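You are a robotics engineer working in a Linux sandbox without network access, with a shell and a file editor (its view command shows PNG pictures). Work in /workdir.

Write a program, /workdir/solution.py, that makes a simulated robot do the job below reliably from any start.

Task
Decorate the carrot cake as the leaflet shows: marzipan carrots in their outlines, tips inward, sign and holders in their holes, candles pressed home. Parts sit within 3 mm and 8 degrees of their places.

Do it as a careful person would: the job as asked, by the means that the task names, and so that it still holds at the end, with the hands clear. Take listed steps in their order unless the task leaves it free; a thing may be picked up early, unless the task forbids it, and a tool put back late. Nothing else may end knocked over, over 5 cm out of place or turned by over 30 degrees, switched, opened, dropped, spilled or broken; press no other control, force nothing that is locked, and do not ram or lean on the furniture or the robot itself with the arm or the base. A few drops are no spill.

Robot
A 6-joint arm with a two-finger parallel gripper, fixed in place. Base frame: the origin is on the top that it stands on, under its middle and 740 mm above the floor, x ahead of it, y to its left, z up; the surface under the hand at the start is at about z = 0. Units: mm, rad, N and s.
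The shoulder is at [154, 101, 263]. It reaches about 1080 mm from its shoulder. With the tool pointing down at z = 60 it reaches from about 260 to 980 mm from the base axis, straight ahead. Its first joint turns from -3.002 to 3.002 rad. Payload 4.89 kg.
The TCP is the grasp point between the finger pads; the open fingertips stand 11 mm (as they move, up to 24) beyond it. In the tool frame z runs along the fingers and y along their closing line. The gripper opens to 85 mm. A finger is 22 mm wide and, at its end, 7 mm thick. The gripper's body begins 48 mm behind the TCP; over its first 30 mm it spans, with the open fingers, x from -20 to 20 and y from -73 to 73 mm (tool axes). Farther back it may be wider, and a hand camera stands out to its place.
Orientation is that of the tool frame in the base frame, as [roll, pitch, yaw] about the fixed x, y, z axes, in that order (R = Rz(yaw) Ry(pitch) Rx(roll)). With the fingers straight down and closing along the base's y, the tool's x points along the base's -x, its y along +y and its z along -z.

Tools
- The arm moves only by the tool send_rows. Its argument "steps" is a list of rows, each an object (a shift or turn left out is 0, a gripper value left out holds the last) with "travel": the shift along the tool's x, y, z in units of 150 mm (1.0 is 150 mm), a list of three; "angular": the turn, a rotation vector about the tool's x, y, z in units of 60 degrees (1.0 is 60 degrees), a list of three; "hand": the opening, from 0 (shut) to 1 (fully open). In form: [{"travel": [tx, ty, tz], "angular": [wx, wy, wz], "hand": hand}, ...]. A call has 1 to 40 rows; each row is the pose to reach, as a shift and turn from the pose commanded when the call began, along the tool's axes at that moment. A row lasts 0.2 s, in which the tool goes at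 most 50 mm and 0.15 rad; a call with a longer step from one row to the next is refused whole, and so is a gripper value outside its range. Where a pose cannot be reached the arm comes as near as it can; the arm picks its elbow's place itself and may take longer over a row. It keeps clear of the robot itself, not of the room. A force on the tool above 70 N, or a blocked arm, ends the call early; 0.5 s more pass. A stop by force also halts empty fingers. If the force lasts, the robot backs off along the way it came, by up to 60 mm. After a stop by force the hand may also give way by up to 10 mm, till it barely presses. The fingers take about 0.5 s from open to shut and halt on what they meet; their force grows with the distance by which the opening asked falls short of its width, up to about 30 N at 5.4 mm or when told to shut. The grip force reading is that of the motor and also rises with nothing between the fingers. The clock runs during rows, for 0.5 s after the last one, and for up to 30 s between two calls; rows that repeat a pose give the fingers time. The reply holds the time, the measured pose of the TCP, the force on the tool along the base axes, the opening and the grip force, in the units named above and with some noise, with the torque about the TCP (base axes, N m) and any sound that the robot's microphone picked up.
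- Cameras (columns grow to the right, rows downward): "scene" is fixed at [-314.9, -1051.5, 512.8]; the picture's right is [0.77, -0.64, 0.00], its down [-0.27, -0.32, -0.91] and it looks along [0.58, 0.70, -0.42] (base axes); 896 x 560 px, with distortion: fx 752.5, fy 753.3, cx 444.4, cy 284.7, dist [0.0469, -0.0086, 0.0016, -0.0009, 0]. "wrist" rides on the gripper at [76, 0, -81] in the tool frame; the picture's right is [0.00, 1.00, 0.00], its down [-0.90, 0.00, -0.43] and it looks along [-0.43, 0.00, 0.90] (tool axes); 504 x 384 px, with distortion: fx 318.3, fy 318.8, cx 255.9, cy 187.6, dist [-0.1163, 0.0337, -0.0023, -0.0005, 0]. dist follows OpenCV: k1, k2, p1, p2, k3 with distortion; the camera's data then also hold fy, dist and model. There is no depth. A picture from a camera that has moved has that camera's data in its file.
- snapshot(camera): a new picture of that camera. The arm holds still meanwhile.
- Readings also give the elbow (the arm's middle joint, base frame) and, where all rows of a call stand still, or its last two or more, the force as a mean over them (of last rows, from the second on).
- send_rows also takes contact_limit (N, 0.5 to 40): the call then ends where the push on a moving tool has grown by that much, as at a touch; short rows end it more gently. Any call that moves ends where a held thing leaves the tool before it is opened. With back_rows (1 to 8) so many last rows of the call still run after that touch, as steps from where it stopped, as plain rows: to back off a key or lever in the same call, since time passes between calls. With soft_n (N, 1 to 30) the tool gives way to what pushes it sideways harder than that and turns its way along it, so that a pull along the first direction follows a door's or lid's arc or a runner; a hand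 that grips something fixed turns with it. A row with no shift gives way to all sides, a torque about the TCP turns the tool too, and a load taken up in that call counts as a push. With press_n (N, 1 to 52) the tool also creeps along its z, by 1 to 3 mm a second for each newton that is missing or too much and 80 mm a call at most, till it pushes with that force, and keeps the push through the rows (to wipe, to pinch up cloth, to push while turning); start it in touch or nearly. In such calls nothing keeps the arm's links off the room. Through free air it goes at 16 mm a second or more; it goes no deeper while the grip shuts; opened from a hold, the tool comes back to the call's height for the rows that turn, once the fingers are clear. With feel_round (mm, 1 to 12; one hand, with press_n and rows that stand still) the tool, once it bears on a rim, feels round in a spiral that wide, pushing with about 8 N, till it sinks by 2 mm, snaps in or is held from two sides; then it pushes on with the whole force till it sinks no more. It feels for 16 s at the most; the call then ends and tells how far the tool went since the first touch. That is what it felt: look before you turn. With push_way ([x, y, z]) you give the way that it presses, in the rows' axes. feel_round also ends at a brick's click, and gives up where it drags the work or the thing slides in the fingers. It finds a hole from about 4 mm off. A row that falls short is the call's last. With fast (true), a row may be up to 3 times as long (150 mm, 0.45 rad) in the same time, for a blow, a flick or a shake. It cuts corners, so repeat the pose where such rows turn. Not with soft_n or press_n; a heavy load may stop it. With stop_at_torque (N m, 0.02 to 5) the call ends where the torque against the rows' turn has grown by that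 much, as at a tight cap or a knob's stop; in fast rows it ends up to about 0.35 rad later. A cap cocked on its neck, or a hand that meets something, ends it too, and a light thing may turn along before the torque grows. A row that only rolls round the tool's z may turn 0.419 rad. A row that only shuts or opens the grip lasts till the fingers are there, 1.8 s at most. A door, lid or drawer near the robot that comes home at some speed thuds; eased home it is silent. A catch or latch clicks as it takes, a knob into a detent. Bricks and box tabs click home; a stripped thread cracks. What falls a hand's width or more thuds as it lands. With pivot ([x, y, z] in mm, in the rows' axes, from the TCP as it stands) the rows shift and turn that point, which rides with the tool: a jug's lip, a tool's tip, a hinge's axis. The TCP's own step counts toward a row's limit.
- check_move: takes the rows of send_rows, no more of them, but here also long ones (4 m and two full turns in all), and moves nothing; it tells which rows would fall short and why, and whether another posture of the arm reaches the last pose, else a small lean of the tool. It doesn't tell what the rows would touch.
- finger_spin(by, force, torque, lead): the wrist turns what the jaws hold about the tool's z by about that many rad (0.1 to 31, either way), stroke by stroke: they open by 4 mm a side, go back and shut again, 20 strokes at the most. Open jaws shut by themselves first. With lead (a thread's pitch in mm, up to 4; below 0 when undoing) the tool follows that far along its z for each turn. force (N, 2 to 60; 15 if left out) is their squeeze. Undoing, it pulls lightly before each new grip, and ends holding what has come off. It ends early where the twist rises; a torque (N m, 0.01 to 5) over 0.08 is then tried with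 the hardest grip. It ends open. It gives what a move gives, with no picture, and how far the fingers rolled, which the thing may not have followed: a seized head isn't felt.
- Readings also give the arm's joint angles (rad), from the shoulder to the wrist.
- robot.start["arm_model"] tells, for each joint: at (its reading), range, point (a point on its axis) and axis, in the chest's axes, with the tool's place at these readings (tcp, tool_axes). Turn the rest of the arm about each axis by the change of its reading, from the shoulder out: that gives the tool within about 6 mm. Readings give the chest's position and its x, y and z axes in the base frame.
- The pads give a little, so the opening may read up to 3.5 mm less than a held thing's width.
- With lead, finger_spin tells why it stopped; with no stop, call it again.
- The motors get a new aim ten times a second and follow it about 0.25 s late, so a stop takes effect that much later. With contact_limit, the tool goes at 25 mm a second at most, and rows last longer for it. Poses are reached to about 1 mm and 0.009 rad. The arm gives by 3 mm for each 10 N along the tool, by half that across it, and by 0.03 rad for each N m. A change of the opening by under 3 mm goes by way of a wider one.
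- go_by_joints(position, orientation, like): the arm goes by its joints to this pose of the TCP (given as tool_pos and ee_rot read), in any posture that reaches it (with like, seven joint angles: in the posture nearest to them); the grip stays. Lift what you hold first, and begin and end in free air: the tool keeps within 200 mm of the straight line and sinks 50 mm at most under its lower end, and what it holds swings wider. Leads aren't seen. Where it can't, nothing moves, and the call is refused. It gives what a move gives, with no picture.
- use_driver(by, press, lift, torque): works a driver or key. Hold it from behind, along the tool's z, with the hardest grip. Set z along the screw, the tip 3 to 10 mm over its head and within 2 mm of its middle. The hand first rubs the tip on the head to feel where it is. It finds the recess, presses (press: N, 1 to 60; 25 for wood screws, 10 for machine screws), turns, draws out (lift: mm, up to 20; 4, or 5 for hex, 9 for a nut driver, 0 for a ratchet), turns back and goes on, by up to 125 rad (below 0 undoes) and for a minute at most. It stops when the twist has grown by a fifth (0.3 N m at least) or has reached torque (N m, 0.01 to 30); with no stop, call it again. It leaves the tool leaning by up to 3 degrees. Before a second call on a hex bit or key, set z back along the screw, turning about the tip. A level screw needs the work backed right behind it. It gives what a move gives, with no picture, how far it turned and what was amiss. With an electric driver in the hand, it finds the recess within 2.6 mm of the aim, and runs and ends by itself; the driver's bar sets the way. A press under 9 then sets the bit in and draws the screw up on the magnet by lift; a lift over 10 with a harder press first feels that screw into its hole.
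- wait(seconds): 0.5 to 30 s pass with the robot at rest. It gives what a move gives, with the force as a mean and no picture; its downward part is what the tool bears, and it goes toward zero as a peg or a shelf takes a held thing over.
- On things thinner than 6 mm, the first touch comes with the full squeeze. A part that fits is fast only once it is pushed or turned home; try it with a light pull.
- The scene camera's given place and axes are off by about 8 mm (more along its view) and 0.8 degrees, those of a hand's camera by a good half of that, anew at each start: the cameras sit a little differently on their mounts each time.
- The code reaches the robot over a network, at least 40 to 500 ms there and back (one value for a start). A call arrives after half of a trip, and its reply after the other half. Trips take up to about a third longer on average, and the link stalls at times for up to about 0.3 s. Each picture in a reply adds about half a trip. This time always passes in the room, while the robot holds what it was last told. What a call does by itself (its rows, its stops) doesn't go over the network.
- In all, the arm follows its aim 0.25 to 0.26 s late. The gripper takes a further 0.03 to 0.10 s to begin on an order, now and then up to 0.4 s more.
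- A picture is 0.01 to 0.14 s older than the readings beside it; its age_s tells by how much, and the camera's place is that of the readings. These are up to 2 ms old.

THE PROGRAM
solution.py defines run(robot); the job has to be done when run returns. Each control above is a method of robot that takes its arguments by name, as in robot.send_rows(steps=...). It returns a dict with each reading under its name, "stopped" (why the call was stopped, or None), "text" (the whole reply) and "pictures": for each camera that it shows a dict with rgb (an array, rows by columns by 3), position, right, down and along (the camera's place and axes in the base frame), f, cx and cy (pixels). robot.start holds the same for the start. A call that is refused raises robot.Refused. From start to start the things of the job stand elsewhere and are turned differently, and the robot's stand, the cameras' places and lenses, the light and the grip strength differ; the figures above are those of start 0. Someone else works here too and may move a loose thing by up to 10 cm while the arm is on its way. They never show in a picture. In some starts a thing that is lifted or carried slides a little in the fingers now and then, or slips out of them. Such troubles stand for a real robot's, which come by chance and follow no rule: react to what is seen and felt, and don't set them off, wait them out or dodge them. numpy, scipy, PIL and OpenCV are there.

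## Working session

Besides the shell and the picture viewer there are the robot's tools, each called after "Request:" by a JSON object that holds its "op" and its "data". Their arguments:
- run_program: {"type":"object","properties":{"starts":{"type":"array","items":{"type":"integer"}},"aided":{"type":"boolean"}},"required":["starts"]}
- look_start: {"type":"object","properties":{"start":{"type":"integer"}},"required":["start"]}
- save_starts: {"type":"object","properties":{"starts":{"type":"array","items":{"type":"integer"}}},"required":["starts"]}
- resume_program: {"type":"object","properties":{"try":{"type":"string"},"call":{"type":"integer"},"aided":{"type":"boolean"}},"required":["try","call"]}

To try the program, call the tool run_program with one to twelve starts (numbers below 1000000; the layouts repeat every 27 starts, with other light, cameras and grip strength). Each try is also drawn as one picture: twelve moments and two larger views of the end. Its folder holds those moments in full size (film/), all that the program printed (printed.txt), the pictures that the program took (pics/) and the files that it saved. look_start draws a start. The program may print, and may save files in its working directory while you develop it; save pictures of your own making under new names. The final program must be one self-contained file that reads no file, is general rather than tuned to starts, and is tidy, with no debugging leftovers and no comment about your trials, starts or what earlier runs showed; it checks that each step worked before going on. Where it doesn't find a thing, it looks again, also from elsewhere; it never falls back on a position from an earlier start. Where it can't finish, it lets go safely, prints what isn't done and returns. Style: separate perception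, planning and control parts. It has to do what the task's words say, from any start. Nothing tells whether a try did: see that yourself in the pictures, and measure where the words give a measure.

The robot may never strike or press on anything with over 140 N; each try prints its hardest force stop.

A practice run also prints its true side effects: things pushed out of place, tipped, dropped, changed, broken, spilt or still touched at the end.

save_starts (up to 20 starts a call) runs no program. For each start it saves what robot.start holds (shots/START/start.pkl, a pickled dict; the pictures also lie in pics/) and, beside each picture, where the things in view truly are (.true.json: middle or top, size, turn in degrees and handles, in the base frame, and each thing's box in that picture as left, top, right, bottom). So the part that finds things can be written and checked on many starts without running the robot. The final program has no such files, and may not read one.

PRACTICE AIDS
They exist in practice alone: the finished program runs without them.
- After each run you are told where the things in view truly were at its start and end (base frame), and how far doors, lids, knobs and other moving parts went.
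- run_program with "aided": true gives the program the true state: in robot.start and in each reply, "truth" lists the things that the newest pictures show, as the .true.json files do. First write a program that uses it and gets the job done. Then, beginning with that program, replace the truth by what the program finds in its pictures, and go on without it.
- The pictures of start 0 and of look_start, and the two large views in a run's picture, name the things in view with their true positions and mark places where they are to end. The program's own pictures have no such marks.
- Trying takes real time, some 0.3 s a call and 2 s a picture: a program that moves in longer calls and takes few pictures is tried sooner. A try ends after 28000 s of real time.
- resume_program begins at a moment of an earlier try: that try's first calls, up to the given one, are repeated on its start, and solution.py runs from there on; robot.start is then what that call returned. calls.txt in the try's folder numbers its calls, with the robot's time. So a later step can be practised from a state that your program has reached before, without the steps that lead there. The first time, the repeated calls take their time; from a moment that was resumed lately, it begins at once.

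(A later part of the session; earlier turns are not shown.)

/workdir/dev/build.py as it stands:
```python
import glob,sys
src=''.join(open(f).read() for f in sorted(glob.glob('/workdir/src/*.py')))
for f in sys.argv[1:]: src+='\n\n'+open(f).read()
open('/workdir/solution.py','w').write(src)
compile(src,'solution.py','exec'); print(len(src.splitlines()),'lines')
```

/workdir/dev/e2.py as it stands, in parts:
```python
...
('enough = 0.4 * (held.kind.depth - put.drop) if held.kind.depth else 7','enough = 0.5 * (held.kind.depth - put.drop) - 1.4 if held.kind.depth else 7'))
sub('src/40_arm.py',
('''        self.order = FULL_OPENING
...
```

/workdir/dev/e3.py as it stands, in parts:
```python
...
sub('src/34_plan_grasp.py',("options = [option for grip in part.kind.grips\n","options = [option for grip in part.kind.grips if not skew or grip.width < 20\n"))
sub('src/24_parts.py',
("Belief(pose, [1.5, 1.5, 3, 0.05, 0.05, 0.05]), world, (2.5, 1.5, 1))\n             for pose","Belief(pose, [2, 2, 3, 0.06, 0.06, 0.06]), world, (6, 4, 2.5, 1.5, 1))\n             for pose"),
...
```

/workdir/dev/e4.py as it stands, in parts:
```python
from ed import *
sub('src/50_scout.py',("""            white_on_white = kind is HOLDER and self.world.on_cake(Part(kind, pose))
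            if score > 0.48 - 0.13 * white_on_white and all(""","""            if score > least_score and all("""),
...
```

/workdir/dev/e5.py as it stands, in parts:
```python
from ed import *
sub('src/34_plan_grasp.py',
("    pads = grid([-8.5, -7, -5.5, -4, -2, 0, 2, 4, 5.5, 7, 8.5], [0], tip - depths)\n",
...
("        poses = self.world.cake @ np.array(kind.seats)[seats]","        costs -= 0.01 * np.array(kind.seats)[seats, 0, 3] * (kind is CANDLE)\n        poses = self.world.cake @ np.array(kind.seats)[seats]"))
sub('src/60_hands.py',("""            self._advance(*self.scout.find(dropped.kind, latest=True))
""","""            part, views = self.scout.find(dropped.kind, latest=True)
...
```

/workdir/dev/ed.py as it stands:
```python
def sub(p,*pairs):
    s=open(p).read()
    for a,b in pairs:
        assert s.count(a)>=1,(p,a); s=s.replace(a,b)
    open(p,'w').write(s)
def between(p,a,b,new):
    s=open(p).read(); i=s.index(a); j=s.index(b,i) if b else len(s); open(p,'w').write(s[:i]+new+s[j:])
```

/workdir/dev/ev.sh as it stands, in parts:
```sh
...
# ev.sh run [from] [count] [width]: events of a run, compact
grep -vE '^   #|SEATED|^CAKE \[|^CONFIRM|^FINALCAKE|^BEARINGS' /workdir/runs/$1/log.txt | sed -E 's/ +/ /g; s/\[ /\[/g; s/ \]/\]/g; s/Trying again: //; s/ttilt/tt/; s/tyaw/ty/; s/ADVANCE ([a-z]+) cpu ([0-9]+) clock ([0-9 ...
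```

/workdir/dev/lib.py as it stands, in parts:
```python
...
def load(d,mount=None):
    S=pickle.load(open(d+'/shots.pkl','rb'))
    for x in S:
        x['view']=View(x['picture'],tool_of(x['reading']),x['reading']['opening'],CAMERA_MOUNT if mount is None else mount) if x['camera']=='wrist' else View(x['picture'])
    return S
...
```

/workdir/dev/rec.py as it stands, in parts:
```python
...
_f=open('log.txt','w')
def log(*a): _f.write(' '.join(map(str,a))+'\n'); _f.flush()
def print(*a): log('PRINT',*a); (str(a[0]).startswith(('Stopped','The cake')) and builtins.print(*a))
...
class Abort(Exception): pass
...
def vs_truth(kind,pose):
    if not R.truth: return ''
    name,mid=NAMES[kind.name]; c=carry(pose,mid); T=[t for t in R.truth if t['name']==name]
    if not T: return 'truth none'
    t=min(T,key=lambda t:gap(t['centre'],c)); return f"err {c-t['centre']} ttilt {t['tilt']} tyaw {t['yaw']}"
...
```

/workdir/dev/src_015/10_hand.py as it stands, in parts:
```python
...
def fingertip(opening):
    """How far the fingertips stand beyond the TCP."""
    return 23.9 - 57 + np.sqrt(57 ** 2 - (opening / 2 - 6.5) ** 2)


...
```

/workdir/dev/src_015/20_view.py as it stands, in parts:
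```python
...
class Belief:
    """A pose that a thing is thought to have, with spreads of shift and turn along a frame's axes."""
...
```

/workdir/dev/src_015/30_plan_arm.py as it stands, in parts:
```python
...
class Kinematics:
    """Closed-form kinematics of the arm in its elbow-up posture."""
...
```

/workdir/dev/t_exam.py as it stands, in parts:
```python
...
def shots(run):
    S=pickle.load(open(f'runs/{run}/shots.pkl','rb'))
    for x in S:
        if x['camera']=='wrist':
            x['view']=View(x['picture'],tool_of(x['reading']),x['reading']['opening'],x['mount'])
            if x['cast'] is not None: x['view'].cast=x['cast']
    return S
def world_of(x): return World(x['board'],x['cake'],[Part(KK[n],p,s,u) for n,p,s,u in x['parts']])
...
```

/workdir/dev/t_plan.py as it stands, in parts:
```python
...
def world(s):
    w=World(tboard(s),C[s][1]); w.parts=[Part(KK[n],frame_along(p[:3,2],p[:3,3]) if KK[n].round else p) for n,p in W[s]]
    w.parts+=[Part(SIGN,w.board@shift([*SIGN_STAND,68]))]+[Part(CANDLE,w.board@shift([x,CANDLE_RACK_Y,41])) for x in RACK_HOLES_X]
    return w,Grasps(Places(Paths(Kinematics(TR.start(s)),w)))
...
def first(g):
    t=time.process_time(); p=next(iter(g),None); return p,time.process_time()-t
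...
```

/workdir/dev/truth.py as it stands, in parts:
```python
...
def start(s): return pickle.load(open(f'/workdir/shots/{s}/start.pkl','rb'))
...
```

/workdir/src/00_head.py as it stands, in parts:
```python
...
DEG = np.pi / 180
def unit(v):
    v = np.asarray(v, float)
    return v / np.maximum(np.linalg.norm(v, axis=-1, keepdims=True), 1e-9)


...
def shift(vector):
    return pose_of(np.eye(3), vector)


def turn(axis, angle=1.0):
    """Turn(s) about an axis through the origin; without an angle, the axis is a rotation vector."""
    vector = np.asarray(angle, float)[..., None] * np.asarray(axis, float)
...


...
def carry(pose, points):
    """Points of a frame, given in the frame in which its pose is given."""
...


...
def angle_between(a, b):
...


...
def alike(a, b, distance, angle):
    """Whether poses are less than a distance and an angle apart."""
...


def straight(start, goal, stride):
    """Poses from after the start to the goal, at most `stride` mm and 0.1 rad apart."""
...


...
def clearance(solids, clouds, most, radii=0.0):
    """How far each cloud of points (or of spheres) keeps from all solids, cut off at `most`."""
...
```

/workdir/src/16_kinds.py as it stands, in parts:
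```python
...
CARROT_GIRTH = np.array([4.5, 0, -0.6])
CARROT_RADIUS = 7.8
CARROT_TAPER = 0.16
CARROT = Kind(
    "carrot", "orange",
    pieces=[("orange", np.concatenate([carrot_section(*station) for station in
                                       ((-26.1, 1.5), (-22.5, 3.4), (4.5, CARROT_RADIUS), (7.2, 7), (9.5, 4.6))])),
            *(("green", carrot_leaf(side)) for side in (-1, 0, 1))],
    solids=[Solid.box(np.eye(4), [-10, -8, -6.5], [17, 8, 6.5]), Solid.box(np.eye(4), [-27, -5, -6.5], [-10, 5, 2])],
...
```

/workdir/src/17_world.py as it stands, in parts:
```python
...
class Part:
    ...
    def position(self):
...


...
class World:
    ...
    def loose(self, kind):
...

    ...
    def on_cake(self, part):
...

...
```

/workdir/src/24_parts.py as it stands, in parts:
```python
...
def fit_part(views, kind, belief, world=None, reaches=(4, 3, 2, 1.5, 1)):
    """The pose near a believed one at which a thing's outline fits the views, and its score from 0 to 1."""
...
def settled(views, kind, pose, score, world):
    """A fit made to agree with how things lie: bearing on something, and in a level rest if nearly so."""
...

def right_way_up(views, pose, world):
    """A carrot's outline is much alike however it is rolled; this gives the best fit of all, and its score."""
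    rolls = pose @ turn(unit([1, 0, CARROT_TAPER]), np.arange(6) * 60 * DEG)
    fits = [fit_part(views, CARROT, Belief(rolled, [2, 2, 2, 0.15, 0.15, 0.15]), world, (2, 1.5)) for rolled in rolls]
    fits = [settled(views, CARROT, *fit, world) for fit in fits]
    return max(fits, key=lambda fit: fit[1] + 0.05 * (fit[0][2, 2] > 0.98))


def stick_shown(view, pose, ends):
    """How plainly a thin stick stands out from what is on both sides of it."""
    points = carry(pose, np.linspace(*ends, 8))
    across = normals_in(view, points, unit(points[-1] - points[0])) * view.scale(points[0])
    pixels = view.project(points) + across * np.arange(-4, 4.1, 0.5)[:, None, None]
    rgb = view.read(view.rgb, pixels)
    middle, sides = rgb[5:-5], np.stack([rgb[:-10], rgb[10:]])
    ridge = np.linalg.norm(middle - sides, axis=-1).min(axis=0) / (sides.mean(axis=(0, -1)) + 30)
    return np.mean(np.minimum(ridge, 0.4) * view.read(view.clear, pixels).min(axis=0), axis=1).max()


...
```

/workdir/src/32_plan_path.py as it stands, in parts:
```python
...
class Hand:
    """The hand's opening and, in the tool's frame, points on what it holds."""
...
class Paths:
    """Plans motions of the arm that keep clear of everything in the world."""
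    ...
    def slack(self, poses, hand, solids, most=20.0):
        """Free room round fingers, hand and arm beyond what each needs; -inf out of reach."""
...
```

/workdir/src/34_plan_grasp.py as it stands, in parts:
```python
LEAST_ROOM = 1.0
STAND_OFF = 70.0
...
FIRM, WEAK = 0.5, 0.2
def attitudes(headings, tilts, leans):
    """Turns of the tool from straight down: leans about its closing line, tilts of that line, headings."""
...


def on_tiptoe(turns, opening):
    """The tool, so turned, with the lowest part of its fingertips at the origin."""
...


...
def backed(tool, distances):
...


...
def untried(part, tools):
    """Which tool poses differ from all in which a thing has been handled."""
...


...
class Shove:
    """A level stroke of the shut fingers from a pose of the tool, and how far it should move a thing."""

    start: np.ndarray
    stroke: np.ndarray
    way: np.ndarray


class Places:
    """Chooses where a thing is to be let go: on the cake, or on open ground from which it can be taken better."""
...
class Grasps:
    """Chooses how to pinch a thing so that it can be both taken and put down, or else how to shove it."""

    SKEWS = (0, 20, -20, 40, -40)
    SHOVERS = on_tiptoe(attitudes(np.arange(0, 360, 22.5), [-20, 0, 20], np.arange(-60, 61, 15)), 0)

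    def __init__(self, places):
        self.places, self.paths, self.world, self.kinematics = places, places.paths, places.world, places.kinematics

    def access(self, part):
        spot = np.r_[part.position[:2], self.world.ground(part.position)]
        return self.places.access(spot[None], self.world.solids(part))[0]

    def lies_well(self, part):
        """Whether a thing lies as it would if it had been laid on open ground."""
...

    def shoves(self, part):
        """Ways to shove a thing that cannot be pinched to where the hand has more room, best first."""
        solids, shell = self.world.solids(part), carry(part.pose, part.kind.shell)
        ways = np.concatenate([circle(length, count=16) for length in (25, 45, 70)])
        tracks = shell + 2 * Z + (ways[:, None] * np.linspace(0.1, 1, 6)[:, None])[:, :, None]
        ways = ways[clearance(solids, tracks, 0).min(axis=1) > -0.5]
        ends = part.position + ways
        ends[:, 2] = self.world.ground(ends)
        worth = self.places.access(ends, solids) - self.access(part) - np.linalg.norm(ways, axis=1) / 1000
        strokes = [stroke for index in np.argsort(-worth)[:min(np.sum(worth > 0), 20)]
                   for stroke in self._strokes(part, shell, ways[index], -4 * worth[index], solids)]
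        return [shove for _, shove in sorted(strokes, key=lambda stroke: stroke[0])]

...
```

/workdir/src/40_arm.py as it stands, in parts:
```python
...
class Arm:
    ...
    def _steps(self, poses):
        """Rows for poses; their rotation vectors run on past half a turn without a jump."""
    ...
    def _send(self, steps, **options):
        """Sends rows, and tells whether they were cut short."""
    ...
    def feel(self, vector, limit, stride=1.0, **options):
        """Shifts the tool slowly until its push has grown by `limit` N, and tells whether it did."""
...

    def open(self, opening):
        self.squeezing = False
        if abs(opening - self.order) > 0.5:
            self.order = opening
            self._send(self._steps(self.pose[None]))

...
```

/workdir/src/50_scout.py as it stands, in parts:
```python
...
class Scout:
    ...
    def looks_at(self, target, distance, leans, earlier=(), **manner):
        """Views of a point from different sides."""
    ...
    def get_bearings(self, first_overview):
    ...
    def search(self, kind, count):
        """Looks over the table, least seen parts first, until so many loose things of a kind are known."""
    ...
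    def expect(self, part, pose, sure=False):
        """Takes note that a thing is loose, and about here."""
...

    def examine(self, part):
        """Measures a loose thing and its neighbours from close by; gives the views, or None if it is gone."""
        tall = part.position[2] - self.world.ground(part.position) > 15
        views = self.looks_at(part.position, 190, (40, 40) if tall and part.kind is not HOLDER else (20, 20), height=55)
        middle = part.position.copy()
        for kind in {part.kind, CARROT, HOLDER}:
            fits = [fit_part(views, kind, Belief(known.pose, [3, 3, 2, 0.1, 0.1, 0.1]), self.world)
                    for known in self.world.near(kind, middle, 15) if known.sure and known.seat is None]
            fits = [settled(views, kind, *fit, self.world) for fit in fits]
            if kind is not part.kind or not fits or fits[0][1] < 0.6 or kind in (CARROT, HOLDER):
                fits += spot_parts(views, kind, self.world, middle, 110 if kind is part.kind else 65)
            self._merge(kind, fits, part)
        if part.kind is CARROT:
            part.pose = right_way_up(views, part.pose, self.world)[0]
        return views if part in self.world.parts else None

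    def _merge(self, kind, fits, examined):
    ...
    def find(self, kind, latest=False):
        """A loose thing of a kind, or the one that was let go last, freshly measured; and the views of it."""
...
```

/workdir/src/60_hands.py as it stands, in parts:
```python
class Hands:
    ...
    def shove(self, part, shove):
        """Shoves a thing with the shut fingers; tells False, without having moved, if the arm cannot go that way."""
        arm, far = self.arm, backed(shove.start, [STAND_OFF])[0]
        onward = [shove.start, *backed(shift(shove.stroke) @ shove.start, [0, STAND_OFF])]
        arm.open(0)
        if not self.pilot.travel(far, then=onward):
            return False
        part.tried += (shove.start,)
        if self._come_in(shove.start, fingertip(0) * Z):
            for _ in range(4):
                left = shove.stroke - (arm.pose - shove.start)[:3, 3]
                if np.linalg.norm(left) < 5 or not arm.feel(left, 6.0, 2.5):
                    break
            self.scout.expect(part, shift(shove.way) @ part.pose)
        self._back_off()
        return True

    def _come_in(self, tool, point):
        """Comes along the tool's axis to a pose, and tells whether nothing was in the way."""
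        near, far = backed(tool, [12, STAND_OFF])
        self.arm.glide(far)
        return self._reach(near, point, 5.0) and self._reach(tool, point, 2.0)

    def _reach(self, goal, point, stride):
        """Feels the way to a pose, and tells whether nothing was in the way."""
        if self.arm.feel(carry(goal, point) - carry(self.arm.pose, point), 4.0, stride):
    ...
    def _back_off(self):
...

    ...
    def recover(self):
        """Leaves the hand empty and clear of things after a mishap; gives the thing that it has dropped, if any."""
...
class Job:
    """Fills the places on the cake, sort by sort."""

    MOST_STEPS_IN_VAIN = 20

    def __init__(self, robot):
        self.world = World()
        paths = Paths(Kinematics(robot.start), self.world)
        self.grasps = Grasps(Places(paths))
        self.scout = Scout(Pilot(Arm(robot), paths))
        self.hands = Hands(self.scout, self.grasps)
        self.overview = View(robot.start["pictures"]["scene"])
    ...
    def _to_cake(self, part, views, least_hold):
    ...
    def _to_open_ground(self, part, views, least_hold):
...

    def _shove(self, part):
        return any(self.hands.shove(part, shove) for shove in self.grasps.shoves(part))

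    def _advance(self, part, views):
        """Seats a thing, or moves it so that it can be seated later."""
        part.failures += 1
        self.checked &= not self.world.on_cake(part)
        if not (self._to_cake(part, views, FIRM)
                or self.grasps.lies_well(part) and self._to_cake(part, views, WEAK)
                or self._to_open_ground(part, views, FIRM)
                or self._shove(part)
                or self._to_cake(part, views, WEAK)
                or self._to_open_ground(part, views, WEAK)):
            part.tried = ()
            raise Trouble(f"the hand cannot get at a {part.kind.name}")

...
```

```bash
cd /workdir && cat > /tmp/ed1.py <<'EOF'
from ed import *
between('src/24_parts.py','def right_way_up','def stick_shown','''def right_way_up(views, pose, world):
    """A carrot's best fit, and its lead over fits that are rolled otherwise, whose outlines are much alike."""
    rolls = pose @ turn(unit([1, 0, CARROT_TAPER]), np.arange(6) * 60 * DEG)
    fits = [fit_part(views, CARROT, Belief(rolled, [2, 2, 2, 0.15, 0.15, 0.15]), world, (2, 1.5)) for rolled in rolls]
    fits = [settled(views, CARROT, *fit, world) for fit in fits]
    pose, best = max(fits, key=lambda fit: fit[1])
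    return pose, best - max([0] + [score for other, score in fits if angle_between(other[2, :3], pose[2, :3]) > 0.7])


''')
sub('src/50_scout.py',('''        if part.kind is CARROT:
            part.pose = right_way_up(views, part.pose, self.world)[0]
        return views if part in self.world.parts else None
''','''        if part not in self.world.parts:
            return None
        return self._tell_roll(part, views) if part.kind is CARROT else views

    def _tell_roll(self, part, views):
        """Finds out which way up a carrot lies, by further views from its sides where need be; gives all views."""
        part.pose, lead = right_way_up(views, part.pose, self.world)
        if lead < 0.07:
            with suppress(Trouble):
                views = views + self.looks_at(part.position, 170, (50, 50), views)
                part.pose = right_way_up(views, part.pose, self.world)[0]
        return views
'''))
sub('src/34_plan_grasp.py',('''    """A level stroke of the shut fingers from a pose of the tool, and how far it should move a thing."""

    start: np.ndarray
    stroke: np.ndarray
    way: np.ndarray
''','''    """A level stroke of the shut fingers from a pose of the tool, and how far it should move a thing."""

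    start: np.ndarray
    stroke: np.ndarray
    way: np.ndarray
    rolling: bool = False   # whether the fingertips bear on the thing's top
'''),('''    SHOVERS = on_tiptoe(attitudes(np.arange(0, 360, 22.5), [-20, 0, 20], np.arange(-60, 61, 15)), 0)
''','''    SHOVERS = on_tiptoe(attitudes(np.arange(0, 360, 22.5), [-20, 0, 20], np.arange(-60, 61, 15)), 0)
    ROLLERS = on_tiptoe(attitudes([0, 180], [0, -20, 20], [0]), 0)
'''),('''    def shoves(self, part):
''','''    def rolls(self, part):
        """Ways to roll a carrot toward its flat side under the shut fingertips, the short way round first."""
        solids, shell = self.world.solids(part), carry(part.pose, CARROT.shell)
        roll, side = np.arctan2(*part.pose[2, 1:3]), unit(np.cross(Z, part.pose[:3, 0]))
        over = np.r_[carry(part.pose, CARROT_GIRTH)[:2], shell[:, 2].max() + 3]
        for whole in (roll, roll - np.copysign(2 * np.pi, roll))[:1 + (abs(roll) > 100 * DEG)]:
            angle = np.copysign(min(abs(whole) - 10 * DEG, 130 * DEG), whole)
            way = CARROT_RADIUS * angle * carry(turn(Z, CARROT_TAPER / 2 * angle), side)
            if clearance(solids, shell + 2 * Z + way * np.linspace(0.2, 1.2, 6)[:, None, None], 0).min() < 0:
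                continue
            starts = shift(over - way / 2) @ turn(Z, np.arctan2(way[1], way[0])) @ self.ROLLERS
            sweep = shift(np.linspace(-7 * Z, 2 * way - 7 * Z, 4)) @ starts[:, None]
            course = np.concatenate([sweep, backed(starts, [STAND_OFF]), backed(sweep[:, -1], [STAND_OFF])], axis=1)
            free = (self.paths.slack(course, Hand(0), solids, 3).min(axis=1) > LEAST_ROOM) & untried(part, starts)
            yield from (Shove(start, 2 * way, way, rolling=True) for start in sorted(starts[free], key=lambda t: t[2, 2]))

    def shoves(self, part):
'''))
sub('src/40_arm.py',('''    def open(self, opening):
''','''    def rub(self, vector, force):
        """Shifts the tool slowly while it bears down with a force."""
        steps = self._steps(straight(self.pose, shift(vector) @ self.pose, 1.5))
        self._send(steps + steps[-1:], press_n=force, push_way=(-self.pose[2, :3]).tolist())

    def open(self, opening):
'''))
between('src/60_hands.py','        if self._come_in(shove.start','    def _come_in','''        if self._come_in(shove.start, fingertip(0) * Z):
            (self._roll if shove.rolling else self._push)(shove)
            self.scout.expect(part, shift(shove.way) @ part.pose)
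        self._back_off()
        return True

    def _push(self, shove):
        for _ in range(4):
            left = shove.stroke - (self.arm.pose - shove.start)[:3, 3]
            if np.linalg.norm(left) < 5 or not self.arm.feel(left, 6.0, 2.5):
                break

    def _roll(self, shove):
        if self.arm.feel(-7 * Z, 1.5, 0.7):
            self.arm.rub(shove.stroke, 3.0)

''')
sub('src/60_hands.py',('''    def _shove(self, part):
''','''    def _roll(self, part):
        """Rolls a carrot that lies on its side or back, unless it is on the cake."""
        rolled = part.kind is CARROT and part.pose[2, 2] < np.cos(34 * DEG) and not self.world.on_cake(part)
        return rolled and any(self.hands.shove(part, shove) for shove in self.grasps.rolls(part))

    def _shove(self, part):
'''),('''        if not (self._to_cake(part, views, FIRM)
''','''        if not (self._roll(part)
                or self._to_cake(part, views, FIRM)
'''),('MOST_STEPS_IN_VAIN = 20','MOST_STEPS_IN_VAIN = 30'))
EOF
./py /tmp/ed1.py
cat > dev/e7.py <<'EOF'
# rolling experiment: roll flat carrots over on purpose, then let the job right them
def _rw(views,pose,world,_f=right_way_up):
    p,lead=_f(views,pose,world); log('RWU',len(views),'lead %.2f'%lead,'roll %.0f'%np.degrees(np.arctan2(*p[2,1:3])),vs_truth(CARROT,p)); return p,lead
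right_way_up=_rw
def _work(s):
    s.scout.get_bearings(s.overview); s.scout.search(CARROT,3)
    rng=np.random.default_rng(int(abs(s.world.cake[0,3])*100)); n=0; part=None
    part,views=s.scout.find(CARROT)
    while n<9:
        n+=1
        try:
            if part.pose[2,2]>0.9:
                a=rng.choice([-1,1])*rng.uniform(70,140)*DEG
                fake=replace(part,tried=()); s.world.parts[s.world.parts.index(part)]=fake
                sh=None
                for aa in (a,-a):
                    fake.pose=part.pose@turn(X,aa)
                    opts=list(s.grasps.rolls(fake))
                    if opts: break
                fake.pose=part.pose
                ok=any(s.hands.shove(fake,replace(o,start=shift(-0*Z)@o.start)) for o in opts); log('UPSET',ok,round(np.degrees(aa)))
                if not ok: s._to_open_ground(fake,views,FIRM)
            elif not s._roll(part):
                log('NOROLL'); s._to_open_ground(part,views,FIRM) or s._shove(part)
        except Trouble as t:
            log('TROUBLE',t); s.hands.recover()
        part,views=s.scout.find(CARROT,latest=True)
    raise Abort('done')
Job.work=_work
EOF
./py dev/build.py dev/rec.py dev/e7.py
cat > /tmp/t1.py <<'EOF'
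from t_exam import *
S=shots('025_start62'); st=pickle.load(open('shots/100/start.pkl','rb'))
x=[x for x in S if x['tag'].endswith('confirm')][0]; w=world_of(x)
paths=Paths(Kinematics(st),w); G=Grasps(Places(paths))
for p in w.loose(CARROT):
    p0=p.pose
    for r in (0,60,-60,150,-150):
        p.pose=p0@turn(X,r*DEG); t=time.time(); o=list(G.rolls(p)); print(p.position.round(),round(np.degrees(np.arctan2(*p.pose[2,1:3]))),[(s.way.round().tolist(),round(s.start[2,2],2)) for s in o[:8:3]],len(o),round(time.time()-t,2))
    p.pose=p0
EOF
./py /tmp/t1.py
```

```text
2649 lines
[ 778. -404.    7.] 0 [([-1.0, -0.0, -0.0], np.float64(-1.0)), ([-1.0, -0.0, -0.0], np.float64(-0.94))] 4 0.16
[ 778. -404.    7.] 60 [([6.0, 2.0, 0.0], np.float64(-1.0)), ([6.0, 2.0, 0.0], np.float64(-0.94))] 4 0.03
[ 778. -404.    7.] -60 [([-7.0, -2.0, -0.0], np.float64(-1.0)), ([-7.0, -2.0, -0.0], np.float64(-0.94))] 4 0.03
[ 778. -404.    7.] 150 [([16.0, 8.0, 0.0], np.float64(-1.0)), ([16.0, 8.0, 0.0], np.float64(-0.94)), ([-18.0, -2.0, -0.0], np.float64(-0.94))] 10 0.05
[ 778. -404.    7.] -150 [([-18.0, -2.0, -0.0], np.float64(-1.0)), ([-18.0, -2.0, -0.0], np.float64(-0.94)), ([16.0, 8.0, 0.0], np.float64(-1.0))] 10 0.05
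[ 743. -243.    7.] 0 [([-1.0, 0.0, -0.0], np.float64(-1.0)), ([-1.0, 0.0, -0.0], np.float64(-0.94))] 6 0.03
[ 743. -243.    7.] 60 [([7.0, 0.0, 0.0], np.float64(-1.0)), ([7.0, 0.0, 0.0], np.float64(-0.94))] 6 0.02
[ 743. -243.    7.] -60 [([-7.0, 1.0, -0.0], np.float64(-1.0)), ([-7.0, 1.0, -0.0], np.float64(-0.94))] 6 0.03
[ 743. -243.    7.] 150 [([17.0, 3.0, 0.0], np.float64(-1.0)), ([17.0, 3.0, 0.0], np.float64(-0.94))] 6 0.03
[ 743. -243.    7.] -150 [([17.0, 3.0, 0.0], np.float64(-1.0)), ([17.0, 3.0, 0.0], np.float64(-0.94))] 6 0.03
[665. -84.   9.] -62 [([-1.0, -7.0, -0.0], np.float64(-1.0)), ([-1.0, -7.0, -0.0], np.float64(-0.94))] 6 0.02
[665. -84.   9.] -2 [([-0.0, -1.0, -0.0], np.float64(-1.0)), ([-0.0, -1.0, -0.0], np.float64(-0.94))] 6 0.02
[665. -84.   9.] -122 [([-3.0, -15.0, -0.0], np.float64(-1.0)), ([-3.0, -15.0, -0.0], np.float64(-0.94)), ([-3.0, 17.0, 0.0], np.float64(-1.0))] 12 0.04
[665. -84.   9.] 88 [([-1.0, 11.0, 0.0], np.float64(-1.0)), ([-1.0, 11.0, 0.0], np.float64(-0.94))] 6 0.02
[665. -84.   9.] 148 [([-3.0, 17.0, 0.0], np.float64(-1.0)), ([-3.0, 17.0, 0.0], np.float64(-0.94)), ([-4.0, -17.0, -0.0], np.float64(-1.0))] 12 0.05
```

Request:
{"op": "run_program", "data": {"starts": [20,62,2,7], "aided": true}}

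```text
start 20: the program ran to its end; ended at 408 s after 205 calls; force stops 0; side effects: none; picture: runs/029_start20/film.png
truly, at the start (base frame, mm): carrot cake middle [262.0, -470.0, 46.0], turned -90.0 degrees; candle holder middle [107.0, -387.0, 11.0], turned -135.0 degrees; candle holder middle [220.0, -778.0, 17.0], turned -66.0 degrees; candle holder middle [-6.0, -526.0, 8.0], turned 83.0 degrees; candle holder middle [55.0, -614.0, 17.0], turned 168.0 degrees; marzipan carrot middle [267.0, -330.0, 17.0], turned -85.0 degrees; marzipan carrot middle [93.0, -305.0, 5.0], turned -105.0 degrees; marzipan carrot middle [105.0, -447.0, 13.0], turned -132.0 degrees; birthday sign middle [359.0, -290.0, 48.0], turned -90.0 degrees; birthday candle middle [157.0, -680.0, 41.0], turned 90.0 degrees; birthday candle middle [212.0, -680.0, 41.0], turned 90.0 degrees; birthday candle middle [267.0, -680.0, 41.0], turned 90.0 degrees; birthday candle middle [322.0, -680.0, 41.0], turned 90.0 degrees; leaflet middle [522.0, -470.0, 133.0], turned -90.0 degrees; cake board middle [262.0, -470.0, 16.0], turned -90.0 degrees
truly, at the end (base frame, mm): carrot cake middle [262.0, -470.0, 46.0], turned -90.0 degrees; candle holder middle [107.0, -387.0, 10.0], turned -138.0 degrees; candle holder middle [220.0, -778.0, 17.0], turned -66.0 degrees; candle holder middle [-6.0, -526.0, 8.0], turned 83.0 degrees; candle holder middle [55.0, -614.0, 17.0], turned 168.0 degrees; marzipan carrot middle [227.0, -316.0, 17.0], turned -89.0 degrees; marzipan carrot middle [93.0, -305.0, 5.0], turned -105.0 degrees; marzipan carrot middle [104.0, -447.0, 13.0], turned -130.0 degrees; birthday sign middle [359.0, -290.0, 48.0], turned -90.0 degrees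; birthday candle middle [157.0, -680.0, 41.0], turned 90.0 degrees; birthday candle middle [212.0, -680.0, 41.0], turned 90.0 degrees; birthday candle middle [267.0, -680.0, 41.0], turned 90.0 degrees; birthday candle middle [322.0, -680.0, 41.0], turned 90.0 degrees; cake board middle [262.0, -470.0, 16.0], turned -90.0 degrees; leaflet middle [522.0, -470.0, 133.0], turned -90.0 degrees
ABORT done

start 62: the program ran to its end; ended at 408 s after 204 calls; force stops 0; side effects: none; picture: runs/029_start62/film.png
truly, at the start (base frame, mm): carrot cake middle [485.0, -191.0, 46.0], turned 97.0 degrees; candle holder middle [404.0, -399.0, 18.0], turned 24.0 degrees; candle holder middle [254.0, -445.0, 19.0], turned -72.0 degrees; candle holder middle [197.0, -313.0, 17.0], turned 155.0 degrees; candle holder middle [161.0, -315.0, 8.0], turned -111.0 degrees; marzipan carrot middle [777.0, -400.0, 7.0], turned -73.0 degrees; marzipan carrot middle [660.0, -154.0, 7.0], turned 1.0 degrees; marzipan carrot middle [724.0, -240.0, 7.0], turned -92.0 degrees; birthday sign middle [660.0, -409.0, 48.0], turned -180.0 degrees; birthday candle middle [270.0, -207.0, 41.0], turned 0.0 degrees; birthday candle middle [270.0, -262.0, 41.0], turned 0.0 degrees; birthday candle middle [270.0, -317.0, 41.0], turned 0.0 degrees; birthday candle middle [270.0, -372.0, 41.0], turned 0.0 degrees; leaflet middle [480.0, -572.0, 133.0], turned 180.0 degrees
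truly, at the end (base frame, mm): carrot cake middle [485.0, -191.0, 46.0], turned 97.0 degrees; candle holder middle [404.0, -399.0, 18.0], turned 24.0 degrees; candle holder middle [254.0, -445.0, 19.0], turned -72.0 degrees; candle holder middle [197.0, -313.0, 17.0], turned 155.0 degrees; candle holder middle [161.0, -315.0, 8.0], turned -111.0 degrees; marzipan carrot middle [754.0, -383.0, 7.0], turned -70.0 degrees; marzipan carrot middle [660.0, -154.0, 7.0], turned 1.0 degrees; marzipan carrot middle [724.0, -240.0, 7.0], turned -92.0 degrees; birthday sign middle [660.0, -409.0, 48.0], turned -180.0 degrees; birthday candle middle [270.0, -207.0, 41.0], turned 0.0 degrees; birthday candle middle [270.0, -262.0, 41.0], turned 0.0 degrees; birthday candle middle [270.0, -317.0, 41.0], turned 0.0 degrees; birthday candle middle [270.0, -372.0, 41.0], turned 0.0 degrees; leaflet middle [480.0, -572.0, 133.0], turned 180.0 degrees; cake board middle [480.0, -312.0, 16.0], turned -180.0 degrees
ABORT done

start 2: the program ran to its end; ended at 801 s after 400 calls; force stops 0; side effects: none; picture: runs/029_start2/film.png
truly, at the start (base frame, mm): carrot cake middle [266.0, -412.0, 46.0], turned 12.0 degrees; candle holder middle [339.0, -701.0, 17.0], turned 180.0 degrees; candle holder middle [152.0, -462.0, 17.0], turned -58.0 degrees; candle holder middle [451.0, -561.0, 18.0], turned 168.0 degrees; candle holder middle [434.0, -456.0, 18.0], turned -84.0 degrees; marzipan carrot middle [186.0, -214.0, 17.0], turned 172.0 degrees; marzipan carrot middle [396.0, -138.0, 7.0], turned -5.0 degrees; marzipan carrot middle [301.0, -214.0, 17.0], turned 47.0 degrees; birthday sign middle [409.0, -240.0, 48.0], turned -90.0 degrees; birthday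 candle middle [207.0, -630.0, 41.0], turned 90.0 degrees; birthday candle middle [262.0, -630.0, 41.0], turned 90.0 degrees; birthday candle middle [317.0, -630.0, 41.0], turned 90.0 degrees; birthday candle middle [372.0, -630.0, 41.0], turned 90.0 degrees; cake board middle [312.0, -420.0, 16.0], turned -90.0 degrees
truly, at the end (base frame, mm): carrot cake middle [266.0, -412.0, 46.0], turned 12.0 degrees; candle holder middle [339.0, -701.0, 17.0], turned 180.0 degrees; candle holder middle [152.0, -462.0, 17.0], turned -58.0 degrees; candle holder middle [451.0, -561.0, 18.0], turned 168.0 degrees; candle holder middle [434.0, -456.0, 18.0], turned -84.0 degrees; marzipan carrot middle [399.0, 19.0, 7.0], turned 174.0 degrees; marzipan carrot middle [378.0, -175.0, 7.0], turned -3.0 degrees; marzipan carrot middle [301.0, -214.0, 17.0], turned 47.0 degrees; birthday sign middle [409.0, -240.0, 48.0], turned -90.0 degrees; birthday candle middle [207.0, -630.0, 41.0], turned 90.0 degrees; birthday candle middle [262.0, -630.0, 41.0], turned 90.0 degrees; birthday candle middle [317.0, -630.0, 41.0], turned 90.0 degrees; birthday candle middle [372.0, -630.0, 41.0], turned 90.0 degrees; cake board middle [312.0, -420.0, 16.0], turned -90.0 degrees; leaflet middle [572.0, -420.0, 133.0], turned -90.0 degrees
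ABORT done

start 7: the program ran to its end; ended at 291 s after 137 calls; force stops 0; side effects: none; picture: runs/029_start7/film.png
truly, at the start (base frame, mm): carrot cake middle [518.0, -147.0, 46.0], turned -45.0 degrees; candle holder middle [778.0, -314.0, 17.0], turned -33.0 degrees; candle holder middle [579.0, -14.0, 18.0], turned 114.0 degrees; candle holder middle [756.0, -272.0, 8.0], turned -91.0 degrees; candle holder middle [709.0, -356.0, 17.0], turned -71.0 degrees; marzipan carrot middle [337.0, -225.0, 7.0], turned 138.0 degrees; marzipan carrot middle [291.0, -173.0, 7.0], turned -39.0 degrees; marzipan carrot middle [386.0, 50.0, 17.0], turned -175.0 degrees; birthday sign middle [459.0, 48.0, 48.0], turned -45.0 degrees; birthday candle middle [592.0, -370.0, 41.0], turned 135.0 degrees; birthday candle middle [631.0, -331.0, 41.0], turned 135.0 degrees; birthday candle middle [670.0, -292.0, 41.0], turned 135.0 degrees; birthday candle middle [709.0, -253.0, 41.0], turned 135.0 degrees; cake board middle [518.0, -147.0, 16.0], turned -45.0 degrees; leaflet middle [701.0, 37.0, 133.0], turned -45.0 degrees
truly, at the end (base frame, mm): carrot cake middle [518.0, -147.0, 46.0], turned -45.0 degrees; candle holder middle [778.0, -314.0, 17.0], turned -33.0 degrees; candle holder middle [579.0, -14.0, 18.0], turned 114.0 degrees; candle holder middle [756.0, -272.0, 8.0], turned -91.0 degrees; candle holder middle [709.0, -356.0, 17.0], turned -71.0 degrees; marzipan carrot middle [358.0, -210.0, 7.0], turned 139.0 degrees; marzipan carrot middle [291.0, -173.0, 7.0], turned -39.0 degrees; marzipan carrot middle [386.0, 50.0, 17.0], turned -175.0 degrees; birthday sign middle [459.0, 48.0, 48.0], turned -45.0 degrees; birthday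 candle middle [592.0, -370.0, 41.0], turned 135.0 degrees; birthday candle middle [631.0, -331.0, 41.0], turned 135.0 degrees; birthday candle middle [670.0, -292.0, 41.0], turned 135.0 degrees; birthday candle middle [709.0, -253.0, 41.0], turned 135.0 degrees; cake board middle [518.0, -147.0, 16.0], turned -45.0 degrees
ABORT done
```

```bash
cd /workdir; for s in 20 62 2 7; do echo == $s; grep -E '^(RWU|UPSET|SHOVE|NOROLL|TROUBLE|TOOK|Trace)' runs/029_start$s/log.txt | sed -E 's/ +/ /g; s/\[ /\[/g; s/ tyaw.*//' | head -50 | cut -c1-70 | tr '\n' '|' | sed 's/|RWU 2/\nRWU 2/g'; echo; done; grep -B3 -A2 press_n runs/029_start62/log.txt | head -14 | cut -c1-260
```

```text
== 20
RWU 2 lead 0.15 roll 0 err [-0.1 0.4 -0.5] ttilt 0|SHOVE True [12.2 2.7 0. ] 19|UPSET True 102
RWU 2 lead 0.13 roll 0 err [0.6 0.7 -0.5] ttilt 0|SHOVE True [-12.7 2.5 -0. ] 19|UPSET True -105
RWU 2 lead 0.12 roll 0 err [0.1 0.4 -0.5] ttilt 0|SHOVE True [-8.2 0.6 -0. ] 0|UPSET True -71
RWU 2 lead 0.13 roll 0 err [0.2 -0.2 -0.5] ttilt 0|SHOVE True [17.4 3.4 0. ] 0|UPSET True 140
RWU 2 lead 0.13 roll -0 err [0.3 0.1 -0.5] ttilt 0|SHOVE True [-9.1 0.7 -0. ] 0|UPSET True -77
RWU 2 lead 0.14 roll -0 err [-0.3 0.1 -0.5] ttilt 0|SHOVE True [-14.9 2. -0. ] 0|UPSET True -120
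RWU 2 lead 0.09 roll 0 err [-0.4 0.2 -0.5] ttilt 0|SHOVE True [-9.1 0.8 -0. ] 0|UPSET True -77
RWU 2 lead 0.10 roll 0 err [0.2 0. -0.5] ttilt 0|SHOVE True [13.4 1.9 0. ] 0|UPSET True 109
RWU 2 lead 0.07 roll 0 err [-0.7 0.4 -0.5] ttilt 0|SHOVE True [-10.4 0.9 -0. ] 0|UPSET True -87
RWU 2 lead 0.12 roll 0 err [-0.1 0.4 -0.5] ttilt 0|
== 62
RWU 2 lead 0.16 roll -0 err [-0.3 0.9 -0.5] ttilt 0|UPSET False -108
RWU 2 lead 0.17 roll 0 err [-0.2 1. -0.5] ttilt 0|SHOVE True [12. 5.5 0. ] 0|UPSET True 107
RWU 2 lead 0.20 roll -0 err [-0.1 0.1 -0.5] ttilt 0|SHOVE True [-13. -2.4 -0. ] 0|UPSET True -107
RWU 2 lead 0.22 roll 0 err [0.1 0.2 -0.5] ttilt 0|SHOVE True [-9.5 -2.1 -0. ] 0|UPSET True -81
RWU 2 lead 0.19 roll 0 err [0. 0.2 -0.5] ttilt 0|SHOVE True [12.8 6.4 0. ] 0|UPSET True 115
RWU 2 lead 0.19 roll -0 err [-0.7 0.5 -0.5] ttilt 0|SHOVE True [10. 4.6 0. ] 0|UPSET True 91
RWU 2 lead 0.20 roll -0 err [-0.7 0.7 -0.5] ttilt 0|SHOVE True [-14.7 -2.9 -0. ] 0|UPSET True -120
RWU 2 lead 0.23 roll 0 err [0.2 0.6 -0.5] ttilt 0|SHOVE True [9.2 4.5 0. ] 0|UPSET True 85
RWU 2 lead 0.19 roll -0 err [-0.3 -0.2 -0.5] ttilt 0|SHOVE True [-12. -2.7 -0. ] 0|UPSET True -100
RWU 2 lead 0.17 roll 0 err [-0.6 0.8 -0.5] ttilt 0|
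== 2
RWU 2 lead 0.17 roll 0 err [0.4 -0.1 -0.5] ttilt 0|UPSET False -129|TOOK carrot grip 0 o32>15.7 14v pad(4,3) bench
RWU 2 lead 0.18 roll -0 err [0.5 0.2 -0.5] ttilt 0|SHOVE True [1.8 9.2 -0. ] 0|UPSET True -79
RWU 2 lead 0.15 roll -0 err [0.5 0.1 -0.5] ttilt 0|SHOVE True [2. 9.5 -0. ] 0|UPSET True -82
RWU 2 lead 0.18 roll -0 err [0.3 0.1 -0.5] ttilt 0|SHOVE True [4.2 15.4 -0. ] 0|UPSET True -128
RWU 2 lead 0.17 roll 0 err [0.3 0.4 -0.5] ttilt 0|SHOVE True [2.8 11.7 -0. ] 0|UPSET True -99
RWU 2 lead 0.19 roll 0 err [-0.6 -0.5 -0.5] ttilt 0|SHOVE True [-1.5 17.6 0. ] 0|UPSET True 140
RWU 2 lead 0.12 roll -0 err [0.2 0.2 -0.5] ttilt 0|SHOVE True [-2.7 -13.8 -0. ] 0|UPSET True -113
RWU 2 lead 0.19 roll 0 err [-0.1 -0.2 -0.5] ttilt 0|SHOVE True [-1.7 -10.8 -0. ] 0|UPSET True -90
RWU 2 lead 0.17 roll 0 err [-0.6 0.3 -0.5] ttilt 0|SHOVE True [-2.2 -12.3 -0. ] 0|UPSET True -102
RWU 2 lead 0.11 roll 0 err [-0. -0.4 -0.5] ttilt 0|
== 7
RWU 2 lead 0.18 roll -0 err [0. -0.5 -0.5] ttilt 0|SHOVE True [-9.1 -15.2 0. ] 0|UPSET True -126
RWU 2 lead 0.15 roll -0 err [0.6 0.1 -0.5] ttilt 0|SHOVE True [7.1 6.6 -0. ] 0|UPSET True -81
RWU 2 lead 0.13 roll 0 err [0.4 -0.3 -0.5] ttilt 0|SHOVE True [-6.3 -9.1 0. ] 0|UPSET True 91
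RWU 2 lead 0.18 roll -0 err [0.2 -0.3 -0.5] ttilt 0|SHOVE True [12.3 10.2 -0. ] 0|UPSET True -127
RWU 2 lead 0.18 roll -0 err [0.2 -0.2 -0.5] ttilt 0|UPSET False 95
RWU 2 lead 0.15 roll -0 err [0.1 -0.2 -0.5] ttilt 0|UPSET False -83
RWU 2 lead 0.20 roll -0 err [-0. -0.1 -0.5] ttilt 0|UPSET False 86
RWU 2 lead 0.20 roll -0 err [-0.1 -0. -0.5] ttilt 0|UPSET False 108
RWU 2 lead 0.13 roll 0 err [0.1 -0.2 -0.5] ttilt 0|UPSET False -74
RWU 2 lead 0.21 roll -0 err [-0.1 0.1 -0.5] ttilt 0|
   #51 t=127.6 rows 8 {'contact_limit': 4.0} [774.2, -411.2, 40.6] [-180.   -0. -155.] F [-0.1, 0.8, -0.1] o 0.1 32.4  
   #52 t=128.6 rows 2  [774.2, -411.2, 40.7] [-180.   -0. -155.] F [-0.4, -0.2, -0.5] o 0.1 32.4  
   #53 t=130.8 rows 11 {'contact_limit': 1.5} [774.4, -410.1, 37.0] [-180.   -0. -155.] F [-0.6, -0.2, 0.5] o 0.1 30.0 STOP stopped in row 7: the force on the tool changed by as much as was asked; the commanded pose now lies on the row's line, as far along as 
   #54 t=135.2 rows 19 {'press_n': 3.0, 'push_way': [-0.0019999986666669333, 0.001592649731182057, 0.9999967317307428]} [798.3, -398.5, 36.9] [-180.   -0. -155.] F [-0.6, 0.4, 3.4] o 0.1 29.8  
   #55 t=137.1 rows 6  [798.5, -399.3, 60.9] [-180.   -0. -155.] F [0.6, 0.2, -0.2] o 0.1 32.0  
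   #56 t=138.7 rows 5  [799.1, -399.8, 106.1] [-180.   -0. -155.] F [0.4, -0.1, -0.7] o 0.1 32.4  
--
   #72 t=167.5 rows 2  [805.8, -397.4, 52.2] [180.  -0.  11.] F [-0.5, 0.3, 0.8] o 0.0 31.3  
   #73 t=169.6 rows 7 {'contact_limit': 4.0} [806.8, -397.5, 40.9] [180.  -0.  11.] F [-0.9, -0.9, 0.5] o 0.0 31.3  
   #74 t=172.0 rows 11 {'contact_limit': 1.5} [807.5, -396.0, 37.1] [180.  -0.  11.] F [-0.7, -0.3, -0.5] o 0.0 29.5 STOP stopped in row 9: the force on the tool changed by as much as was asked; the commanded pose now lies on the row's line, as far along as th
   #75 t=176.5 rows 19 {'press_n': 3.0, 'push_way': [-0.004999979166692708, -0.003592600953326276, 0.9999810465337444]} [781.1, -400.8, 36.9] [180.  -0.  11.] F [0.8, 0.0, 3.1] o 0.0 29.6  
   #76 t=178.5 rows 7  [781.3, -400.2, 61.2] [180.  -0.  11.] F [0.2, 0.6, -1.4] o 0.0 31.5  
   #77 t=180.2 rows 5  [780.8, -400.7, 106.2] [180.  -0.  11.] F [-0.4, 0.4, 0.3] o 0.0 31.5  
--
```

```bash
cd /workdir && for s in 62 7; do echo == $s; grep -E '^(EXAMINE|SHOVE|UPSET)' runs/029_start$s/log.txt | sed -E 's/ +/ /g; s/\[ /\[/g; s/ err.*//; s/EXAMINE carrot//; s/UPSET.*//' | head -20 | cut -c1-70 | tr '\n' '|'; echo; done; grep -E 'press_n' runs/029_start20/log.txt | sed -E "s/'push_way'[^}]*//" | head -9 | cut -c1-200; grep -cE 'REFUSED' runs/029_start7/log.txt; tail -22 runs/029_start7/log.txt | cut -c1-150 | head -12
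```

```text
== 62
 [723.5 -244.1 6.5] tilt 0 yaw -92|| [778.3 -403.8 6.5] tilt 0 yaw -73|SHOVE True [12. 5.5 0. ] 0|| [799.5 -393.7 6.5] tilt 0 yaw -72|SHOVE True [-13. -2.4 -0. ] 0|| [772.7 -398.5 6.5] tilt 0 yaw -72|SHOVE True [-9.5 -2.1 -0. ] 0|| [752.6 -402.6 6.5] tilt 0 yaw -72|SHOVE True [12.8 6.4 0. ] 0|| [775.9 -391.3 6.5] tilt 0 yaw -72|SHOVE True [10. 4.6 0. ] 0|| [794. -383. 6.5] tilt 0 yaw -70|SHOVE True [-14.7 -2.9 -0. ] 0||
== 7
 [333.3 -222.2 6.5] tilt 0 yaw 139|SHOVE True [-9.1 -15.2 0. ] 0|| [326.9 -225.6 6.5] tilt 0 yaw 138|SHOVE True [7.1 6.6 -0. ] 0|| [340.6 -213. 6.5] tilt 0 yaw 139|SHOVE True [-6.3 -9.1 0. ] 0|| [330.4 -227. 6.5] tilt 0 yaw 139|SHOVE True [12.3 10.2 -0. ] 0|| [354.4 -206.9 6.5] tilt 0 yaw 139|| [354.3 -206.9 6.5] tilt 0 yaw 139|| [354.2 -206.8 6.5] tilt 0 yaw 139|| [354.2 -206.7 6.5] tilt 0 yaw 139||
   #38 t=101.3 rows 18 {'press_n': 3.0, } [285.0, -329.0, 47.5] [-160.   -0. -167.] F [0.4, 0.0, 2.4] o 0.1 25.4  
   #58 t=138.1 rows 19 {'press_n': 3.0, } [249.5, -327.5, 47.2] [160.   0. -11.] F [-0.1, 0.3, 1.2] o 0.1 25.4  
   #75 t=168.8 rows 13 {'press_n': 3.0, } [237.5, -333.1, 47.3] [-180.    0.   -4.] F [-0.4, 1.5, 2.0] o 0.0 23.4  
   #95 t=211.0 rows 25 {'press_n': 3.0, } [260.6, -327.8, 49.2] [-180.    0. -169.] F [-0.9, -1.0, 4.5] o 0.0 23.2  
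   #114 t=245.7 rows 14 {'press_n': 3.0, } [242.6, -327.0, 47.4] [180.  -0.  -4.] F [0.4, 0.1, 4.5] o 0.0 22.9  
   #133 t=280.6 rows 22 {'press_n': 3.0, } [222.8, -325.5, 47.2] [180.  -1.  -7.] F [0.7, 1.1, 3.8] o 0.0 26.6  
   #151 t=313.5 rows 14 {'press_n': 3.0, } [218.0, -327.9, 47.2] [180.   0.  -5.] F [1.1, 0.5, 3.4] o 0.0 22.9  
   #174 t=357.3 rows 20 {'press_n': 3.0, } [247.0, -324.9, 47.5] [-180.    0. -172.] F [-0.2, 0.7, 1.6] o 0.1 22.5  
   #196 t=397.9 rows 15 {'press_n': 3.0, } [227.2, -324.2, 47.4] [180.   0.  -5.] F [-0.2, 0.3, 2.3] o 0.0 23.2  
0
   #125 snap 21 wrist examine
RWU 2 lead 0.20 roll -0 err [-0.1 -0.  -0.5] ttilt 0 tyaw 139.0
EXAMINE carrot [ 354.2 -206.7    6.5] tilt 0  yaw 139 err [-0.1 -0.  -0.5] ttilt 0 tyaw 139.0
UPSET False 108
FIND !
   #127 t=276.0 rows 3  [339.0, -200.4, 95.2] [180.   0. -20.] F [0.2, 0.1, 0.3] o 85.4 0.1  
   #128 snap 22 wrist examine
   #130 t=280.2 rows 13  [296.2, -203.6, 93.3] [180.   0.  60.] F [0.9, 0.7, 1.0] o 85.4 0.1  
   #131 snap 23 wrist examine
RWU 2 lead 0.13 roll 0 err [ 0.1 -0.2 -0.5] ttilt 0 tyaw 139.0
EXAMINE carrot [ 354.3 -206.9    6.5] tilt 0  yaw 139 err [ 0.1 -0.2 -0.5] ttilt 0 tyaw 139.0
UPSET False -74
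```

```bash
cd /workdir && cat > /tmp/ed1.py <<'EOF'
from ed import *
sub('src/34_plan_grasp.py',("angle = np.copysign(min(abs(whole) - 10 * DEG, 130 * DEG), whole)","angle = np.copysign(min(abs(whole) + 10 * DEG, 135 * DEG), whole)"))
EOF
./py /tmp/ed1.py
cat > dev/e7.py <<'EOF'
# rolling experiment: lay flat carrots on their sides on purpose, roll them on, then let the job right them
def _rw(views,pose,world,_f=right_way_up):
    p,lead=_f(views,pose,world); log('RWU',len(views),'lead %.2f'%lead,'roll %.0f'%np.degrees(np.arctan2(*p[2,1:3])),vs_truth(CARROT,p)); return p,lead
right_way_up=_rw
def _work(s):
    s.scout.get_bearings(s.overview); s.scout.search(CARROT,3)
    rng=np.random.default_rng(int(abs(s.world.cake[0,3])*100)); n=0; part=None; fresh=False
    for p in s.world.loose(CARROT): p.failures=-int(5*(1-p.pose[2,2]))
    part,views=s.scout.find(CARROT); good=CARROT.awkward
    while n<10:
        n+=1
        try:
            if part.pose[2,2]>0.9:
                CARROT.awkward=lambda up: np.abs(np.arctan2(np.abs(up[...,1]),up[...,2])/DEG-90)/10+((angle_between(up,X)/DEG-90)/25)**2
                part.tried=(); ok=s._to_open_ground(part,views,FIRM) or s._shove(part); CARROT.awkward=good; log('SIDE',ok); fresh=True
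            elif fresh:
                fresh=False; p0=part.pose; r=np.arctan2(*p0[2,1:3]); a=np.sign(r)*rng.uniform(50,110)*DEG
                part.pose=p0@turn(X,-r-a); opts=list(s.grasps.rolls(part)); part.pose=p0
                ok=any(s.hands.shove(part,o) for o in opts); log('ON',ok,round(np.degrees(a)+10*np.sign(a)))
            elif not s._roll(part):
                log('NOROLL'); s._to_open_ground(part,views,FIRM) or s._shove(part)
        except Trouble as t:
            CARROT.awkward=good; log('TROUBLE',t); s.hands.recover()
        part,views=s.scout.find(CARROT,latest=True)
    raise Abort('done')
Job.work=_work
EOF
./py dev/build.py dev/rec.py dev/e7.py
```

```text
2646 lines
```

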